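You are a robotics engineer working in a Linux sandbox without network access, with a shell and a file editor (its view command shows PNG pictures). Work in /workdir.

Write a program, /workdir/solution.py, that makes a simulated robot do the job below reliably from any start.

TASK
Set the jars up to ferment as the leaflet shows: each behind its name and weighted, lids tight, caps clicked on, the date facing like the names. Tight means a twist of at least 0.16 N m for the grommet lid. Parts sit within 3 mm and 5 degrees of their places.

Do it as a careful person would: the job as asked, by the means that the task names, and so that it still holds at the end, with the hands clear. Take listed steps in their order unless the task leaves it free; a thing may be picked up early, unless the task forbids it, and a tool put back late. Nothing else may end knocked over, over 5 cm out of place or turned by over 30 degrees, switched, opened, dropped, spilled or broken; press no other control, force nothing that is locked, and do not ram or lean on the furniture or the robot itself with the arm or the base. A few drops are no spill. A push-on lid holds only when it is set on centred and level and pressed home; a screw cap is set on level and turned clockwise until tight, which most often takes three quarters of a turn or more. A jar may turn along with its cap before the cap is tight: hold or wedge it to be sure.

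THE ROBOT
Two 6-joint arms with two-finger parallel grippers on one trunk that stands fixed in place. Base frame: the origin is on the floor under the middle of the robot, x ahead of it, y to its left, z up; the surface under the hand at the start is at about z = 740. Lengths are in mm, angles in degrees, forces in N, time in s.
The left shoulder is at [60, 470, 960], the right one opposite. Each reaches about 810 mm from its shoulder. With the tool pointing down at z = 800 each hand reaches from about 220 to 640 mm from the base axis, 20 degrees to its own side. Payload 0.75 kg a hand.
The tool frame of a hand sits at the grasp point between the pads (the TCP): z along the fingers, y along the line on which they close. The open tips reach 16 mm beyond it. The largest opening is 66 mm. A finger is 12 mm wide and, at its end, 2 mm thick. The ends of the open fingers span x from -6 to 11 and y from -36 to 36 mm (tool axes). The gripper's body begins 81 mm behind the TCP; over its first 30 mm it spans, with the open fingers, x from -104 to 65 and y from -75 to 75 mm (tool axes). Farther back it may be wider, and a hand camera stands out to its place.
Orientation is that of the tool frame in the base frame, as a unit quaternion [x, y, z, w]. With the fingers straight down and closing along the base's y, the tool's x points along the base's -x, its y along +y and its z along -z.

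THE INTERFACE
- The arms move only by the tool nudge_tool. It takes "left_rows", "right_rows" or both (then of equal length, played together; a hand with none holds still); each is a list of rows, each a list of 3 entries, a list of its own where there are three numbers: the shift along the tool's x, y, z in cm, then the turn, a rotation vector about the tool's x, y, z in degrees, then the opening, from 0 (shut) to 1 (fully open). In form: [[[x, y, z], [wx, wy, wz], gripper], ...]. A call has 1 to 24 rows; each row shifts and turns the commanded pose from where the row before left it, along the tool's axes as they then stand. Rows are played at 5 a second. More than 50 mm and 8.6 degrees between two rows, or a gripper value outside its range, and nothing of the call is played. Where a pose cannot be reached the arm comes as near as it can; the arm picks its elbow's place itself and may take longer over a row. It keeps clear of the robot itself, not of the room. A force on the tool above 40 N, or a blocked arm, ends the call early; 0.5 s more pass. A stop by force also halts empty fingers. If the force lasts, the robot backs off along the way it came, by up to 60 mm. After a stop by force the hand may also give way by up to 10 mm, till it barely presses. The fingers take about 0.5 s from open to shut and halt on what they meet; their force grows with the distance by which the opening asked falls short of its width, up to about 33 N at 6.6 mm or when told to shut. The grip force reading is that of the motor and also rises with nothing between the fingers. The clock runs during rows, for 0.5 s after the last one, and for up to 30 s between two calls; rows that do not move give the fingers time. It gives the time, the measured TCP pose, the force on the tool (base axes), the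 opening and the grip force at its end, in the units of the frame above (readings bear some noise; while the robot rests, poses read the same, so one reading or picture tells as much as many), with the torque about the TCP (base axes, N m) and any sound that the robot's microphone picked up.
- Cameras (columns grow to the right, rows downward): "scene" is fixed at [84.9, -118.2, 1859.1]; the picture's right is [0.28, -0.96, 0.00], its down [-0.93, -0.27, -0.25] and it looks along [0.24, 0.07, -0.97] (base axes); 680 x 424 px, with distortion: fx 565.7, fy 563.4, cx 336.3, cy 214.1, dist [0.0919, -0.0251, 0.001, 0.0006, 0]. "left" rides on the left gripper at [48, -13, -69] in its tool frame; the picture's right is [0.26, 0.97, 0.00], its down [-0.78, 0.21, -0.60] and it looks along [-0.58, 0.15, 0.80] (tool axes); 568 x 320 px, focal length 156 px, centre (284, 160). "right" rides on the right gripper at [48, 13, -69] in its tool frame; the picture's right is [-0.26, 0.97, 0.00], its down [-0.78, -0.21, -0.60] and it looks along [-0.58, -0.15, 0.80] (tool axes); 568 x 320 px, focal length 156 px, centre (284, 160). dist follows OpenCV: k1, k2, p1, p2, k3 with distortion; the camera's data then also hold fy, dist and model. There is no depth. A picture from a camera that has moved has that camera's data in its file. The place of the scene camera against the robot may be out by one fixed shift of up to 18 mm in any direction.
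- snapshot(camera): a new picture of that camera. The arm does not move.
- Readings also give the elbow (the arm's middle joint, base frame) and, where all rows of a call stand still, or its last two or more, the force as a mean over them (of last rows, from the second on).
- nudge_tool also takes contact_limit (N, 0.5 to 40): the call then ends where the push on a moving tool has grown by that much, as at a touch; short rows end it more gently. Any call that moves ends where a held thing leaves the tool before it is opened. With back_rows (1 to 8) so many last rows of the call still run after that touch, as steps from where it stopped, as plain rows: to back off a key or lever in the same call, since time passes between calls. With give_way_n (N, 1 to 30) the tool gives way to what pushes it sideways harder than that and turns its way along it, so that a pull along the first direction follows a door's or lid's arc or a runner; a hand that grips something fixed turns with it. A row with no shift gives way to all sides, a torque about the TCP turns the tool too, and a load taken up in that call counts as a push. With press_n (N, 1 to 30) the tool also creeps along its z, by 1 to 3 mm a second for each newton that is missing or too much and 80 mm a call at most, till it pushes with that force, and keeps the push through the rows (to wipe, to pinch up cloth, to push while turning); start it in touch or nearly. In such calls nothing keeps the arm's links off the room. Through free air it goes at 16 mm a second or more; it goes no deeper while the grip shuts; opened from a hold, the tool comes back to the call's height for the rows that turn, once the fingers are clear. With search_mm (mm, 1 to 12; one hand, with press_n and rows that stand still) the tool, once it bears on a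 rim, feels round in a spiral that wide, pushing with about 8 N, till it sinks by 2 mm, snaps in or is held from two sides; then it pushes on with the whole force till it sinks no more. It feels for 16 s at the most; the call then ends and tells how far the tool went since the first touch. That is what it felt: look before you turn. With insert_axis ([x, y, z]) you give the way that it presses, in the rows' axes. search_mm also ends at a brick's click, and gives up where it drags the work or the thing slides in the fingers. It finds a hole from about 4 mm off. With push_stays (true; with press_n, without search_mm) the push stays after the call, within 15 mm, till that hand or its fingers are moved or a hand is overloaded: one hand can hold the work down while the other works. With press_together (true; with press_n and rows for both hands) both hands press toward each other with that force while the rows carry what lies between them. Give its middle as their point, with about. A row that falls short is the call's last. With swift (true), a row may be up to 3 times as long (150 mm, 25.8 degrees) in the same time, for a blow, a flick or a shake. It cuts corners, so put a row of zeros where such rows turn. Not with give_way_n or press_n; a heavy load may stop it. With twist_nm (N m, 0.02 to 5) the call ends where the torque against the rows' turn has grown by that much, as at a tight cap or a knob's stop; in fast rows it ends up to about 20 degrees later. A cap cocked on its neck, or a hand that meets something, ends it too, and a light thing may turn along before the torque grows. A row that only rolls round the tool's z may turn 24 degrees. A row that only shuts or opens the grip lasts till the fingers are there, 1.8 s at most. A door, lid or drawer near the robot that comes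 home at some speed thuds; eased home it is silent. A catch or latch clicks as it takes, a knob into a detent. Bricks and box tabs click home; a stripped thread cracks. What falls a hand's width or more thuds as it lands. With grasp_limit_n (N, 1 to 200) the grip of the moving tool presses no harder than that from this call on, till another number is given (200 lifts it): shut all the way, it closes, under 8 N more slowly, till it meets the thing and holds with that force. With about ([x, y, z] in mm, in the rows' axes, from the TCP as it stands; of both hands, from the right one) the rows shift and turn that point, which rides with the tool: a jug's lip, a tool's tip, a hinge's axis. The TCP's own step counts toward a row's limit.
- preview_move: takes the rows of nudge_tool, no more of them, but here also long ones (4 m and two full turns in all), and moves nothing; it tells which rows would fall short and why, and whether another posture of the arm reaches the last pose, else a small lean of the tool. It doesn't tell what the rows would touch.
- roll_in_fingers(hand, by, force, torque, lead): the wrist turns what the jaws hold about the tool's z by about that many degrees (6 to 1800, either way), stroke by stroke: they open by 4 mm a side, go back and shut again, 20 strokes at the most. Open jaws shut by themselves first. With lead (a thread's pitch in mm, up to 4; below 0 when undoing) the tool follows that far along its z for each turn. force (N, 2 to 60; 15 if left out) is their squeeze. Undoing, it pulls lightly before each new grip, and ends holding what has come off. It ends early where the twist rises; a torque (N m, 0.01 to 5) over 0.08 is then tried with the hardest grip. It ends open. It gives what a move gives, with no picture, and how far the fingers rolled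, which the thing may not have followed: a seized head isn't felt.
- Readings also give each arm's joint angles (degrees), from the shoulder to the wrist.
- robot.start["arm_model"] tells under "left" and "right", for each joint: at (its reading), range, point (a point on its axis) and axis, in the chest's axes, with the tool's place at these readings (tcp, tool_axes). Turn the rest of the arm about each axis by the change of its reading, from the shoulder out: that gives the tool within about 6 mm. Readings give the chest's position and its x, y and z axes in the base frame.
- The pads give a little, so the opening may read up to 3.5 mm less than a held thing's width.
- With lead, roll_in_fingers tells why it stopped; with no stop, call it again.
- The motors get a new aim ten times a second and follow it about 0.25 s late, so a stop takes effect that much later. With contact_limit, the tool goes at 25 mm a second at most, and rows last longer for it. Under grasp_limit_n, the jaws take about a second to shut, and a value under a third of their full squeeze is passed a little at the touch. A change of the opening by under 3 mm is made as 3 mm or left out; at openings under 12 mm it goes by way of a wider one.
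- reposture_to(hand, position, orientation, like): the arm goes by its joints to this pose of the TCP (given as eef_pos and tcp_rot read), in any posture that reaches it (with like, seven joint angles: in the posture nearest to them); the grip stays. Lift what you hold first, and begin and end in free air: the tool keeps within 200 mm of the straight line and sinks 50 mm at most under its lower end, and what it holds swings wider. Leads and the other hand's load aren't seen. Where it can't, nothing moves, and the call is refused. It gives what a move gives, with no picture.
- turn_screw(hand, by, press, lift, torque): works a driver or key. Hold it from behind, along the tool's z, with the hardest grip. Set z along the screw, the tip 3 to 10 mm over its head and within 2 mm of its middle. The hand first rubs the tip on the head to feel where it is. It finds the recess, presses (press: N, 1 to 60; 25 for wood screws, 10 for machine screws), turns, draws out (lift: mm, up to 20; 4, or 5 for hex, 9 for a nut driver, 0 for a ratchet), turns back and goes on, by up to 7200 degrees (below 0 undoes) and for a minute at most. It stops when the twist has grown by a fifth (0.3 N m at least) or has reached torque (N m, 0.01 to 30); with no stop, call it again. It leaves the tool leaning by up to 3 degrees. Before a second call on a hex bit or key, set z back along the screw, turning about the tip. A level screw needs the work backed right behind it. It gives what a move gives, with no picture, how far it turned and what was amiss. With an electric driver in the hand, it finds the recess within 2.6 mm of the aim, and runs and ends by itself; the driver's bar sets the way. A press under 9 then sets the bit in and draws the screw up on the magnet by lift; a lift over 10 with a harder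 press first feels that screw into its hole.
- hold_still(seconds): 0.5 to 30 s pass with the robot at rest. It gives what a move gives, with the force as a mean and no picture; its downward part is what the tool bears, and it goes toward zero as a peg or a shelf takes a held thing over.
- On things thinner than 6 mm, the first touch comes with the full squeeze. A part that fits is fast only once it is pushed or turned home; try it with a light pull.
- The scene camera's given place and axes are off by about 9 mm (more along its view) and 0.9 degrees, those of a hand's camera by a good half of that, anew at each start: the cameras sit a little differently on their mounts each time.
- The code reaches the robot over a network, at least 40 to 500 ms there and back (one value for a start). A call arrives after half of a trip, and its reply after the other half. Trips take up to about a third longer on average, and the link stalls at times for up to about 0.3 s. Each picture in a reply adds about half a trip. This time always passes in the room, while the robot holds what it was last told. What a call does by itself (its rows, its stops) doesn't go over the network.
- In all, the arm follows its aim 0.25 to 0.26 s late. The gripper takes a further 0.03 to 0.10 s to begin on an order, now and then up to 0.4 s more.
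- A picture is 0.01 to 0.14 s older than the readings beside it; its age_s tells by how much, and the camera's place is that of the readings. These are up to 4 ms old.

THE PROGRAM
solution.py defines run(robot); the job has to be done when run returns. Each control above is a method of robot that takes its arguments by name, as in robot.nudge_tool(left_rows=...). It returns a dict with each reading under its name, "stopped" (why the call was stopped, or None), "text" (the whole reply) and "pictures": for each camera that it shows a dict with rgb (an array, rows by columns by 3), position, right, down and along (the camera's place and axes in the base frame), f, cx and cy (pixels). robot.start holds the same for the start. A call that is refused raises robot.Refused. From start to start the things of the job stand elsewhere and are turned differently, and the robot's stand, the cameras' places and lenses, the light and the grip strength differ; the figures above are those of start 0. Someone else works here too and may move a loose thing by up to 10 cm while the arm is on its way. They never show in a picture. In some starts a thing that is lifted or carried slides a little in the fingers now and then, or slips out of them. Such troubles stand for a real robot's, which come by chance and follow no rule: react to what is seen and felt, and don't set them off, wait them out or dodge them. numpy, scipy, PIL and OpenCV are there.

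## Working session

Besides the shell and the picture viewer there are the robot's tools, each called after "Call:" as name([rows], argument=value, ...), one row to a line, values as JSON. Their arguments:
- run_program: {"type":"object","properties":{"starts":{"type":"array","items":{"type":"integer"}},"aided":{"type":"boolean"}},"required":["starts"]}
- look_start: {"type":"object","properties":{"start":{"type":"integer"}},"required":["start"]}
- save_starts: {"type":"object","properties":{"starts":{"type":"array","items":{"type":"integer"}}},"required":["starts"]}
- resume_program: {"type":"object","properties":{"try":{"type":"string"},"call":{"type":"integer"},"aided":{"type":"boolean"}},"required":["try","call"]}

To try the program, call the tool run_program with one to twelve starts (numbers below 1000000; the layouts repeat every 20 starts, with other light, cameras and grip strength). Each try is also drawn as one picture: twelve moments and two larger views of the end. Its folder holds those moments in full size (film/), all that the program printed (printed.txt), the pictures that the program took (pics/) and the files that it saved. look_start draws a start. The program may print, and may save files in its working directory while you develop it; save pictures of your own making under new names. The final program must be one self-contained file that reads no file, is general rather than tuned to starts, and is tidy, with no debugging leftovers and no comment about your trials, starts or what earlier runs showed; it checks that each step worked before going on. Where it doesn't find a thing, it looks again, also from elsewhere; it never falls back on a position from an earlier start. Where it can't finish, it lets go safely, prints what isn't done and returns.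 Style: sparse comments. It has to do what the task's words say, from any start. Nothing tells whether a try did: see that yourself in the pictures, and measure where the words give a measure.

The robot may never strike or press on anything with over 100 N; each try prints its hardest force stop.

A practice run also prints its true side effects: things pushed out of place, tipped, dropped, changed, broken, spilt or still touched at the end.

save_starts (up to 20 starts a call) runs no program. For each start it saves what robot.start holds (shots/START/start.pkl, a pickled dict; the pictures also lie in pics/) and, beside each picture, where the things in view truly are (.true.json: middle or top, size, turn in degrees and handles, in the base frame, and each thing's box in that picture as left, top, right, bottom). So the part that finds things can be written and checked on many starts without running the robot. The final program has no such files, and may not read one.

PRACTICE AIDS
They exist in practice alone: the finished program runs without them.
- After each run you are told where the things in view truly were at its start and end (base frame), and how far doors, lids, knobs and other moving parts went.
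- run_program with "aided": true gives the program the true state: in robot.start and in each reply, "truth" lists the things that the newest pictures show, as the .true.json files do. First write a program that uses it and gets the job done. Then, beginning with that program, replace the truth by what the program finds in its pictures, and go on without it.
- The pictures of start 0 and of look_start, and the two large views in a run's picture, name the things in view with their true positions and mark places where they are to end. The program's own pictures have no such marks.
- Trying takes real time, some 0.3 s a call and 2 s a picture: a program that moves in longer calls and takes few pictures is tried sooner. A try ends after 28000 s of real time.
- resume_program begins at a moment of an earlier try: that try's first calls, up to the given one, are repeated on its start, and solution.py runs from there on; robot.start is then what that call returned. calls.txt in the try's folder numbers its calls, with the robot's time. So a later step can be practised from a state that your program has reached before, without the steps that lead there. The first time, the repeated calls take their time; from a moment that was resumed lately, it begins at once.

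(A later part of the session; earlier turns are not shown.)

```bash
cd /workdir; cat dev/rec.py dev/y1.py dev/env.py dev/build.sh dev/state.py dev/h3.py dev/plan2.py dev/g1.py dev/h6.py
```

```text
import pickle as _pk, os as _os
class Recorder:
    def __init__(self, robot):
        self._r = robot; self.start = robot.start; self.Refused = robot.Refused
        self._f = open('log.pkl', 'wb'); self.n = 0; self.last = robot.start
        self._put(('start', {}, robot.start))
    def _put(self, x):
        _pk.dump(x, self._f); self._f.flush()
    def note(self, tag, **kw):
        self._put(('note', tag, kw))
    def __getattr__(self, name):
        fn = getattr(self._r, name)
        def call(**kw):
            try:
                r = fn(**kw)
            except self.Refused as e:
                self._put(('refused', (name, kw), str(e))); raise
            self.n += 1; self.last = r
            self._put((name, kw, r)); return r
        return call


import time as _time, traceback as _tb, builtins as _bi
KINDS={k.name:k for k in COUNTS}
_log=open('log.txt','w')
def log(*a): _bi.print(*a,file=_log,flush=True)
def print(*a): log('  !!',JOB.robot.n,*a); _bi.print(JOB.robot.n,*a)
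def foot(t): return JOB.G@(np.array(t['centre'])-KINDS[t['name'].split()[-1]].height/2*Z)
def tname(t): return t.kind.name+('' if t.place is None else str(t.place))
class Dev(Job):
    def __init__(self,robot):
        super().__init__(robot); self.robot=robot; self.twists=[]; self.G=None; self.seen={}
    def truth(self,kind,near):
        T=[t for t in self.robot.last.get('truth') or [] if t['name'].endswith(kind.name)]
        return min(T,key=lambda t:norm(foot(t)-near),default=None) if self.G else None
    def vs(self,thing,p):
        t=self.truth(thing.kind,p)
        return f"e-t {p-foot(t)} tilt {t.get('tilt')}" if t else ''
    def note(self,view,tag,thing,prior,hold=None):
        self.robot.note('view',name=tag,kind=thing.kind.name,label=thing.place,c=prior.p,R=prior.R,arm=view.arm.name,errors=view.arm.errors.copy(),q=view.q,opening=view.opening,hold=hold and (hold.p,hold.R),load=self.load and (self.load.thing.kind.name,self.load.hold.p,self.load.hold.R))
    def view_from(self,arm,pose):
        v=super().view_from(arm,pose)
        for t in self.robot.last.get('truth') or []: self.seen[tuple(t['centre'])]=t
        self.robot.note('view',name='over',kind='',arm=arm.name,errors=arm.errors.copy(),q=v.q,opening=v.opening)
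        return v
    def take_stock(self,views):
        ok=super().take_stock(views); self.board=self.caddy; T=list(self.seen.values())
        A=np.array([t['centre'] for t in T if t['name']=='airlock']); self.true_caddy=None
        if len(A):
            self.true_caddy=np.round((A.mean(0)[:2]-[155,-290])/50)*50; self.G=self.board@Pose(np.array([*self.true_caddy,CADDY_Z])).inv()
        log('caddy',self.caddy.p,round(self.caddy.yaw,1),'true',self.true_caddy,'mat',self.mat.half_x,self.mat.half_y,self.arms[0].errors,self.arms[1].errors)
        if self.G: log('found',' '.join(f"{t.kind.name}:{min(norm(foot(u)-t.pose.p) for u in T if u['name'].endswith(t.kind.name)):.1f}" for t in self.things),[round(t.hue,2) for t in self.loose(JAR)])
        self.robot.note('survey',views=[(v.arm.name,v.q,v.opening,v.rgb.astype(np.uint8),v.lens) for v in views],errors={a.name:a.errors for a in self.arms},caddy=np.r_[self.caddy.p[:2],self.caddy.yaw],
            things=[(t['name'].split()[-1],foot(t),t['name'].split()[-2] if 'jar' in t['name'] else '') for t in T if t['name'].split()[-1] in KINDS])
        return ok
    def read_names(self):
        try: super().read_names()
        finally: log('names',np.array(self.hues),[(t.place,t.pose.p) for t in self.loose(JAR)])
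    def seek(self,thing):
        old=thing.pose.p; log(f'  SEEK {self.robot.n}',tname(thing),old)
        try: super().seek(thing)
        finally: log('  ->',thing.pose.p,self.vs(thing,thing.pose.p))
    def locate(self,view,thing,reach,hidden=None):
        prior=thing.pose; ok=super().locate(view,thing,reach,hidden); self.note(view,'locate',thing,prior)
        log(f'   {self.robot.n} locate {tname(thing)} {self.met:.2f} moved',(thing.pose.p-prior.p)[:2],self.vs(thing,thing.pose.p)); return ok
    def locate_caddy(self,view,place,hidden):
        ok=super().locate_caddy(view,place,hidden); log(f'   {self.robot.n} caddy {self.met:.2f}',(self.caddy.p-self.board.p)[:2],round(self.caddy.yaw-self.board.yaw,1)); return ok
    def grasp(self,yaw,lean):
        log(f'  {self.robot.n} grasp {tname(self.thing)} {self.arm.name} lean {lean} at',self.thing.pose.p,'to',self.leg.place.p,'trim',self.arm.trim)
        load=super().grasp(yaw,lean); log('   hold',load.hold.p,'open',self.arm.opening); return load
    def insert(self,place,axes):
        super().insert(place,axes); log(f'   {self.robot.n} seated',self.load.pose.p-self.thing.pose.p,'F',self.arm.force,self.vs(self.thing,self.load.pose.p))
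    def screw(self):
        self.twists=[]
        try: super().screw()
        finally: log('   twists',' '.join(f'{d}/{a}:{t:.2f}/{p[2]:.0f}' for d,a,t,p in self.twists))
    def release(self):
        log('   let go at',self.load.pose.p-self.thing.pose.p,'F',self.arm.force); super().release()
    def fit_in(self,kind,place):
        log(f'== {self.robot.n} {kind.name} {place}'); self.save(); super().fit_in(kind,place)
    def save(self):
        B=lambda b:(b.pose.p,b.pose.R,b.half_x,b.half_y,b.radius,b.top)
        self.robot.note('state',n=self.robot.n,true_caddy=self.true_caddy,caddy=(self.caddy.p,self.caddy.R),board=(self.board.p,self.board.R),fixtures=[B(b) for b in self.fixtures],mat=B(self.mat),
            things=[(t.kind.name,t.pose.p,t.pose.R,t.hue,t.place) for t in self.things],stacks=[[self.things.index(t) for t in s] for s in self.stacks],arms=[{k:v for k,v in a.__dict__.items() if k not in('robot','reply')} for a in self.arms])
    def restore(self):
        S=_pk.loads(STATE); B=lambda b:Block(Pose(*b[:2]),*b[2:]); self.caddy=Pose(*S['caddy']); self.board=Pose(*S['board']); self.fixtures=[B(b) for b in S['fixtures']]; self.mat=B(S['mat'])
        self.things=[Thing(KINDS[k],Pose(p,R),h,l) for k,p,R,h,l in S['things']]; self.stacks=[[self.things[k] for k in s] for s in S['stacks']]
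        for a,d in zip(self.arms,S['arms']): a.__dict__.update(d)
        self.true_caddy=S['true_caddy']; self.robot.n=S['n']; del STEPS[:sum(map(len,self.stacks))]
        if self.true_caddy is not None: self.G=self.board@Pose(np.array([*self.true_caddy,CADDY_Z])).inv()
        self.survey=lambda:None
_sight,_peck,_steer=Load.sight,Load.peck,Load.steer
def sight_(self,view):
    old=self.hold; r=_sight(self,view); d=old.inv()@self.hold; JOB.note(view,'held',self.thing,view.tool@old,old)
    log(f'   {JOB.robot.n} held {self.met:.2f} shift',d.p,'turn',turn_of(d.R),JOB.vs(self.thing,self.pose@[0,0,self.thing.kind.height/2]-self.thing.kind.height/2*Z),'est',round(self.pose.tilt,1)); return r
def peck_(self,rim):
    r=_peck(self,rim); out=unit(at_height(rim.p-self.arm.shoulder,0)); e=self.pose.p-rim.p; log('    peck',r,np.array([e@out,e@np.cross(Z,out),e[2]]),'F',self.arm.force[2],'push',self.arm.push[2]); return r
def steer_(self,seat,force):
    _steer(self,seat,force); log('    press',force,self.pose.p-seat.p,self.arm.force,self.arm.snapped)
Load.sight,Load.peck,Load.steer=sight_,peck_,steer_
def run(robot):
    global JOB
    np.set_printoptions(precision=1,suppress=True,linewidth=200); t0=_time.time()
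    JOB=job=Dev(Recorder(robot))
    if 'STATE' in globals(): job.restore()
    if 'LAST' in globals(): del STEPS[LAST:]
    try: job.work(); log('DONE')
    except Exception as e: log(_tb.format_exc()[-900:]); print('FAILED',repr(e)[:150])
    log('real',round(_time.time()-t0),'calls',job.robot.n)
import glob, sys, os
sys.path.insert(0,'/workdir/dev')
from lib import load
exec(''.join(open(f).read() for f in sorted(glob.glob('/workdir/src/[a-y]*_*.py'))))
np.set_printoptions(precision=2,suppress=True,linewidth=200)
class Fake:
    def __init__(s,start): s.start=start
def noted_views(run):
    L=load(run); start=L[0][2]; out=[]; n=0
    for name,kw,r in L[1:]:
        if name=='note':
            if kw=='view':
                arm=Arm(Fake(start),r['arm']); arm.errors=r['errors']
                v=View(arm,pic,r['q'],r['opening']); v.note=r; v.n=n; v.truth=truth; out.append(v)
            continue
        if name=='refused': continue
        n+=1
        if name=='snapshot': pic=r['pictures'][kw['camera']]; truth=r.get('truth')
    return start,out
def big(v,centre,half,s,gamma=0.8):
    u=v.project(np.array(centre,float)).round().astype(int); x0,y0=u[0]-half,u[1]-half
    im=np.pad(v.rgb,((400,400),(400,400),(0,0)))[y0+400:y0+400+2*half,x0+400:x0+400+2*half]
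    im=cv2.resize((255*(im/255)**gamma).astype(np.uint8)[...,::-1],None,fx=s,fy=s,interpolation=cv2.INTER_CUBIC)
    def dots(P,col=(0,255,255)):
        for p in (v.project(P)-[x0,y0]+.5)*s-.5: cv2.circle(im,tuple(np.int32(p.round())),1,col,-1)
    return im,dots
def tile(ims,n,out='/workdir/view/t.png'):
    H=max(i.shape[0] for i in ims); W=max(i.shape[1] for i in ims)
    ims=[np.pad(i,((0,H-i.shape[0]),(0,W-i.shape[1]),(0,0))) for i in ims]
    while len(ims)%n: ims.append(np.zeros_like(ims[0]))
    cv2.imwrite(out,np.vstack([np.hstack(ims[k:k+n]) for k in range(0,len(ims),n)]))
def survey_of(run):
    L=load(run); start=L[0][2]; S=[r for n,t,r in L if n=='note' and t=='survey'][0]
    arms={n:Arm(Fake(start),n) for n in ('left','right')}
    for n in arms: arms[n].errors=S['errors'][n]
    V=[View(arms[name],dict(rgb=rgb,f=lens[0],cx=lens[1]+.5,cy=lens[2]+.5),q,op) for name,q,op,rgb,lens in S['views']]
    return V,caddy_pose(S['caddy']),S['things']
KINDS={k.name:k for k in COUNTS}
def job_at(run,n):
    L=load(run); S=[r for m,t,r in L if m=='note' and t=='state' and r['n']==n][-1]
    self=Job(Fake(L[0][2])); B=lambda b:Block(Pose(*b[:2]),*b[2:]); self.caddy=Pose(*S['caddy']); self.fixtures=[B(b) for b in S['fixtures']]; self.mat=B(S['mat'])
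    self.things=[Thing(KINDS[k],Pose(p,R),h,l) for k,p,R,h,l in S['things']]; self.stacks=[[self.things[k] for k in s] for s in S['stacks']]
    for a,d in zip(self.arms,S['arms']): a.__dict__.update(d)
    return self
#!/bin/sh
# build.sh [dev files]: concatenates the sources into solution.py
cd /workdir && cat src/[a-y]*_*.py "$@" > solution.py && python -c "import ast;ast.parse(open('solution.py').read())"
import sys,pickle
sys.path.insert(0,'/workdir/dev')
from lib import load
S=[r for n,t,r in load(sys.argv[1]) if n=='note' and t=='state' and r['n']==int(sys.argv[2])][-1]
open('/workdir/dev/_state.py','w').write('\nSTATE=%r\n'%pickle.dumps(S))
import re,sys,glob
for f in sorted(glob.glob(f'/workdir/runs/{sys.argv[1]}*/log.txt')):
    out=[]; cur=None; last=0
    for l in open(f):
        m=re.match(r'== (\d+) (\w+) (\d)',l)
        if m: cur=[m[2][:2]+m[3],0,0,0,int(m[1])]; out.append(cur)
        elif cur:
            cur[1]+=' grasp ' in l; cur[2]+='peck' in l; cur[3]+='!!' in l
        m=re.match(r'real (\d+) calls (\d+)',l)
        if m: last=int(m[2])
    print(f.split('/')[-2][4:],' '.join(f"{c[0]}:{c[1]}g{c[2]}p"+'!'*c[3] for c in out),last,'DONE' if 'DONE' in open(f).read() else 'FAILED')
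exec(open('/workdir/dev/env.py').read())
import pickle,json,time
np.set_printoptions(precision=0)
K={k.name:k for k in COUNTS}
for s in map(int,sys.argv[1:]):
    start=load('020_start4')[0][2]; T={}
    for f in glob.glob(f'/workdir/shots/{s}/**/*.true.json',recursive=True):
        d=json.load(open(f))
        for t in (d if isinstance(d,list) else d.get('things',d.get('truth',[]))): T[tuple(t['centre'])]=t
    job=Job(Fake(start)); A=np.array([t['centre'] for t in T.values() if t['name']=='airlock']); c=np.round((A.mean(0)[:2]-[155,-290])/50)*50
    job.caddy=caddy_pose([*c,0]); job.mat=Block(job.caddy@Pose(50*X),157,417,0,np.inf)
    for t in T.values():
        k=K.get(t['name'].split()[-1])
        if k: job.things.append(Thing(k,Pose(np.array(t['centre'])-k.height/2*Z),0,{'chili':0,'green':1,'carrot':2}.get(t['name'].split()[-2]) if k is JAR else None))
    job.note_fixtures(); out=''; t0=time.time()
    for kind,place in STEPS:
        seat=job.seat(kind,place); L=[t for t in job.loose(kind) if t.place in (None,place)]
        if not L: out+=f' {kind.name[0]}?'; job.stacks[place].append(Thing(kind,seat)); continue
        th=min(L,key=lambda t:norm(t.pose.p-seat.p)); out+=' '+kind.name[0]+':'
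        try:
            for _ in range(4):
                leg=plan_route(job.arms,th,seat,job.blocks(th),job.blocks(th,*job.stacks[place]),job.spots()); th.pose=leg.place; out+=f'{leg.arm.name[0].upper()}{leg.lean}'+('' if leg.cost<0.6*leg.lean+8 else f'({leg.cost-0.6*leg.lean:.0f})')
                if leg.last: break
        except Trouble: out+='FAIL'; th.pose=seat
        job.stacks[place].append(th)
    print(s,c,out,round(time.time()-t0))
exec(open('/workdir/dev/env.py').read())
job=job_at('024_start55',465); lid=job.loose(LID)[0]; seat=job.seat(LID,0); print(lid.pose.p,seat.p)
for arm in job.arms:
    print(arm.name,arm.errors[:9].round(1),[arm.joints_for(grip_pose(LID,seat.p+h*Z,heading(seat.p-arm.shoulder),0))[2].round(1) for h in (0,16,22,34)],least_lean(arm,LID,seat.p),least_lean(arm,LID,lid.pose.p))
start,V=noted_views('024_start55'); V=[v for v in V if v.n>465]; print(len(V))
plan=Plan(V[:3],job.caddy); print(plan.find(LID,3,Block(Pose(lid.pose.p),0,0,130,np.inf),job.blocks()[:1]+[o.block for o in job.things if o is not lid]),[(f[1].p,f[2],f[3]) for f in plan.found])
ims=[]
for v in V[:4]:
    im=np.ascontiguousarray(v.rgb[...,::-1].astype(np.uint8)); cv2.circle(im,tuple(np.int32(v.project(lid.pose.p+15*Z))),16,(0,255,255),1); ims.append(im)
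tile(ims,2)
exec(open('/workdir/dev/env.py').read())
import pickle,time
KINDS={k.name:k for k in COUNTS}
def collect(runs):
    out=[]
    for run in runs:
        start,V=noted_views(run); L=load(run); S=[r for n,t,r in L if n=='note' and t=='state']
        if not S or S[0].get('true_caddy') is None: continue
        G=Pose(*S[0]['board'])@Pose(np.array([*S[0]['true_caddy'],CADDY_Z])).inv(); prev=None
        for v in V:
            if v.note['name']=='locate' and v.note['load'] is None: prev=None
            if v.note['name']!='held' or prev is not None: continue
            prev=v; kind=KINDS[v.note['kind']]; c=Pose(v.note['c'],v.note['R'])@(kind.height/2*Z)
            T=[t for t in v.truth or [] if t['name'].endswith(kind.name) and norm(G@t['centre']-c)<12]
            out.append((run,v.n,start,v.note,dict(rgb=v.rgb.astype(np.uint8),f=v.lens[0],cx=v.lens[1]+.5,cy=v.lens[2]+.5),T and (G@T[0]['centre'],T[0]['tilt'])))
    return out
if sys.argv[1]=='collect':
    D=collect(sys.argv[2:]); D=[(a,b,{k:v for k,v in s.items() if k not in('pictures','truth')},*r) for a,b,s,*r in D]; pickle.dump(D,open('/workdir/dev/held.pkl','wb')); print(len(D)); sys.exit()
for a in sys.argv[1:]: exec(a)
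D=pickle.load(open('/workdir/dev/held.pkl','rb')); rng=np.random.default_rng(0); R={}; t0=time.time()
for run,n,start,note,pic,truth in D:
    kind=KINDS[note['kind']]
    if kind.name not in globals().get('ONLY',KINDS): continue
    arm=Arm(Fake(start),note['arm']); arm.errors=note['errors']; v=View(arm,pic,note['q'],note['opening']); prior=Pose(*note['hold'])
    l=Load(arm,Thing(kind,None),prior); l.sight(v); ref=v.tool@l.hold; mid=kind.height/2*Z
    e=(ref@mid-truth[0])@turn(v.tool.yaw*Z) if truth else np.full(3,np.nan); e0=(v.tool@prior@mid-truth[0])@turn(v.tool.yaw*Z) if truth else np.full(3,np.nan)
    tip=rng.uniform(-12,12); sh=np.array([rng.uniform(-4,4),0,rng.uniform(-7,2)])
    l2=Load(arm,Thing(kind,None),Pose(PAD+sh,turn(tip*Y))@l.hold.shifted(-PAD)); l2.sight(v); d=ref.inv()@v.tool@l2.hold
    R.setdefault(kind.name,[]).append([*e0,*e,ref.tilt,truth[1] if truth else np.nan,l.met,abs(d.p[0]),abs(d.p[2]),d.tilt])
    if truth and abs(ref.tilt-truth[1])>3: print('  odd',run,n,kind.name,round(ref.tilt,1),truth[1],e)
for k,r in R.items():
    r=np.array(r); print(k,len(r),'prior',np.nanmean(r[:,:3],0).round(1),np.nanstd(r[:,:3],0).round(1),'est',np.nanmean(r[:,3:6],0).round(1),np.nanstd(r[:,3:6],0).round(1),'tilt est/true',np.nanmean(r[:,6:8],0).round(1),'met min',r[:,8].min().round(2),'slid err x,z,tilt med',np.median(r[:,9:],0).round(1),'90%',np.percentile(r[:,9:],90,axis=0).round(1))
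print(round(time.time()-t0))
```

```bash
cd /workdir; cp -r src /tmp/src_024; grep -h " held " runs/024_start*/log.txt | awk '{print $3}' | sort -n | head -12 | tr '\n' ' '; echo; grep -h "^caddy" runs/024_start*/log.txt | cut -c1-330 | head -10; grep -h twists runs/024_start4[57]/log.txt | cut -c1-400
```

```text
stopped 0.48 0.48 0.50 0.52 0.52 0.52 0.52 0.52 0.52 0.52 0.52 
caddy [395.3  48.4 790. ] -0.1 true [400.  50.] mat 157.0 417.0 [ 1.1  0.6 -0.8 -2.7  2.1 -2.8 -0.1 -1.1  2.5  0.2 -0.7 -0.4  8.1 -1.7 -2.9 -0.1  0.   0.1 -0.1  0. ] [ 0.9  0.7  0.4 -3.1  0.3  2.3  0.1  1.1  6.9  0.1 -0.1 -0.1  1.8 -3.5 -4.3 -0.7 -0.6 -0.4 -0.   0.1]
caddy [ 352.5 -102.1  790. ] -0.7 true [ 350. -100.] mat 157.0 417.0 [ 2.2  1.1 -0.3 -4.9 -3.1 -1.6 -0.9 -1.6  6.1 -0.3  0.3  0.   1.   3.9 -1.5 -0.5  0.3 -0.2  0.   0.1] [ 0.2 -0.1  0.1 -2.   0.6  3.8  0.9  1.6  2.2  0.  -0.6 -0.2 -1.3 -1.3  6.6 -0.4 -0.4  0.1 -0.1  0. ]
caddy [397.9 -51.7 790. ] -0.2 true [400. -50.] mat 157.0 418.0 [-0.1 -0.3  0.1  1.4 -0.1 -0.5  0.1  1.1  1.2 -0.4  0.5  0.1  2.3 -1.2 -3.5 -0.   0.4  0.1  0.   0.1] [ 0.3  0.7 -0.2 -1.   0.6 -2.2 -0.1 -1.1  5.1  0.4 -0.8  0.3  2.7  2.2  1.5 -0.4 -0.2  0.3 -0.   0.2]
caddy [298.3  -0.5 790. ] 0.0 true [300.   0.] mat 157.0 416.0 [ 0.1  0.2  0.  -0.6  0.4  0.9  0.5 -1.   1.4 -0.3  0.4 -0.2 -4.1  5.6 -2.9  0.2 -0.1 -0.1 -0.   0.1] [ 1.2  0.7  0.  -3.4 -0.7  0.9 -0.5  1.   3.4  0.4  0.6 -0.2  7.2 -1.  -0.7  0.3  0.2 -0.5 -0.   0. ]
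caddy [297.4 -50.8 790. ] -0.5 true [300. -50.] mat 157.0 417.0 [ 0.2 -0.3  0.3  1.2 -0.9  0.4 -0.4  2.   1.4 -0.4 -0.1 -0.1 -4.1 -1.7  5.   0.1  0.3  0.3  0.   0. ] [-0.8 -0.3  0.3  2.3  0.6 -0.2  0.4 -2.   1.9  0.7  0.4 -0.3  0.8 -2.4  2.5  0.2 -0.  -0.4 -0.   0. ]
caddy [403.1 -99.9 790. ] -0.1 true [ 400. -100.] mat 157.0 417.61400000000003 [  0.7   0.6   0.5  -2.1  -2.4  -1.7   0.2  -0.3   7.3  -0.2  -0.   -0.3 -11.5  -1.2   4.5   0.    0.5   0.3  -0.    0. ] [ 1.1  0.4  0.1 -2.8 -1.7 -0.2 -0.2  0.3  3.6  0.4  0.  -0.4  1.2  4.7 -7.1 -0.  -0.1  0.6 -0.   0. ]
caddy [294.1  48.3 790. ] -0.2 true [300.  50.] mat 157.0 418.0 [-0.6  0.1 -0.1  3.1  0.9  4.   0.3  2.2  2.   0.  -0.2 -0.1 -1.   1.1  4.5  0.   0.  -0.4 -0.   0.1] [ 0.1  0.9 -0.3 -0.5  1.9 -0.8 -0.3 -2.2  5.6  0.1  0.5  0.   1.1 -0.2 -0.7  0.   0.2 -0.3 -0.   0. ]
caddy [301.7 -49.8 790. ] -0.0 true [300. -50.] mat 157.0 417.0 [ 0.7  0.5  0.4 -1.5 -2.3  1.8 -0.3 -0.2  4.7 -0.7 -0.1  0.2  8.4  0.3 -3.7 -0.2  0.3 -0.5 -0.   0. ] [ 0.1  0.5  0.4 -0.4 -1.5  1.7  0.3  0.2  4.7  0.5 -0.3 -0.8  0.8 -0.8  9.6 -0.  -0.1 -0.1 -0.   0.1]
caddy [302.5 -98.9 790. ] 0.7 true [ 300. -100.] mat 158.0 418.0 [-1.6 -0.4  0.3  3.5  1.1  4.6  1.1  1.9  0.5 -0.1  0.4 -0.4 -6.1  1.6  8.7 -0.  -0.1  0.2 -0.  -0. ] [ 1.   0.   0.  -0.4 -2.7  0.4 -1.1 -1.9  2.8 -0.3  0.   0.1 -3.  -1.4  9.3  0.2 -0.  -0.4 -0.1  0.1]
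   twists 4/80:0.08/-1 4/160:0.07/-2 4/240:0.10/-3 4/320:0.09/-4 8/32:0.12/-1 8/64:0.09/-2 8/96:0.06/-2 8/128:0.05/-3 8/160:0.04/-3 8/192:0.07/-4 8/224:0.41/-5 8/234:0.34/-5
   twists 4/80:0.09/-1 4/160:0.09/-2 4/240:0.07/-3 4/320:0.04/-3 8/32:0.03/-1 8/64:0.07/-1 8/96:0.11/-2 8/128:0.09/-1 8/160:0.05/-2 8/192:0.09/-2 8/224:0.23/-2 8/256:0.31/-3 8/266:0.18/-4 8/298:0.25/-4 8/320:0.22/-4 11/32:0.37/-0 11/42:0.36/-0
   twists 4/80:0.09/-1 4/160:0.07/-2 4/240:0.10/-3 4/320:0.07/-4 8/32:0.10/-1 8/64:0.07/-1 8/96:0.07/-2 8/128:0.04/-2 8/160:0.06/-2 8/192:0.11/-3 8/224:0.31/-4 8/234:0.36/-4
   twists 4/80:0.10/-1 4/160:0.05/-2 4/240:0.04/-3 4/320:0.07/-4 8/32:0.09/0 8/64:0.09/-0 8/96:0.11/-2 8/128:0.07/-2 8/160:0.11/-2 8/192:0.05/-2 8/224:0.20/-2 8/256:0.34/-3 8/266:0.28/-3
   twists 4/80:0.07/-1 4/160:0.08/-2 4/240:0.08/-3 4/320:0.04/-4 8/32:0.09/-1 8/64:0.10/-1 8/96:0.06/-2 8/128:0.07/-2 8/160:0.10/-3 8/192:0.05/-4 8/224:0.32/-5 8/234:0.33/-5
   twists 4/80:0.09/-1 4/160:0.09/-1 4/240:0.06/-2 4/320:0.08/-3 8/32:0.08/-1 8/64:0.06/-2 8/96:0.05/-2 8/128:0.06/-2 8/160:0.07/-2 8/192:0.08/-3 8/224:0.26/-3 8/256:0.25/-4 8/288:0.26/-4 8/320:0.29/-5 11/32:0.38/0 11/42:0.44/-0
```

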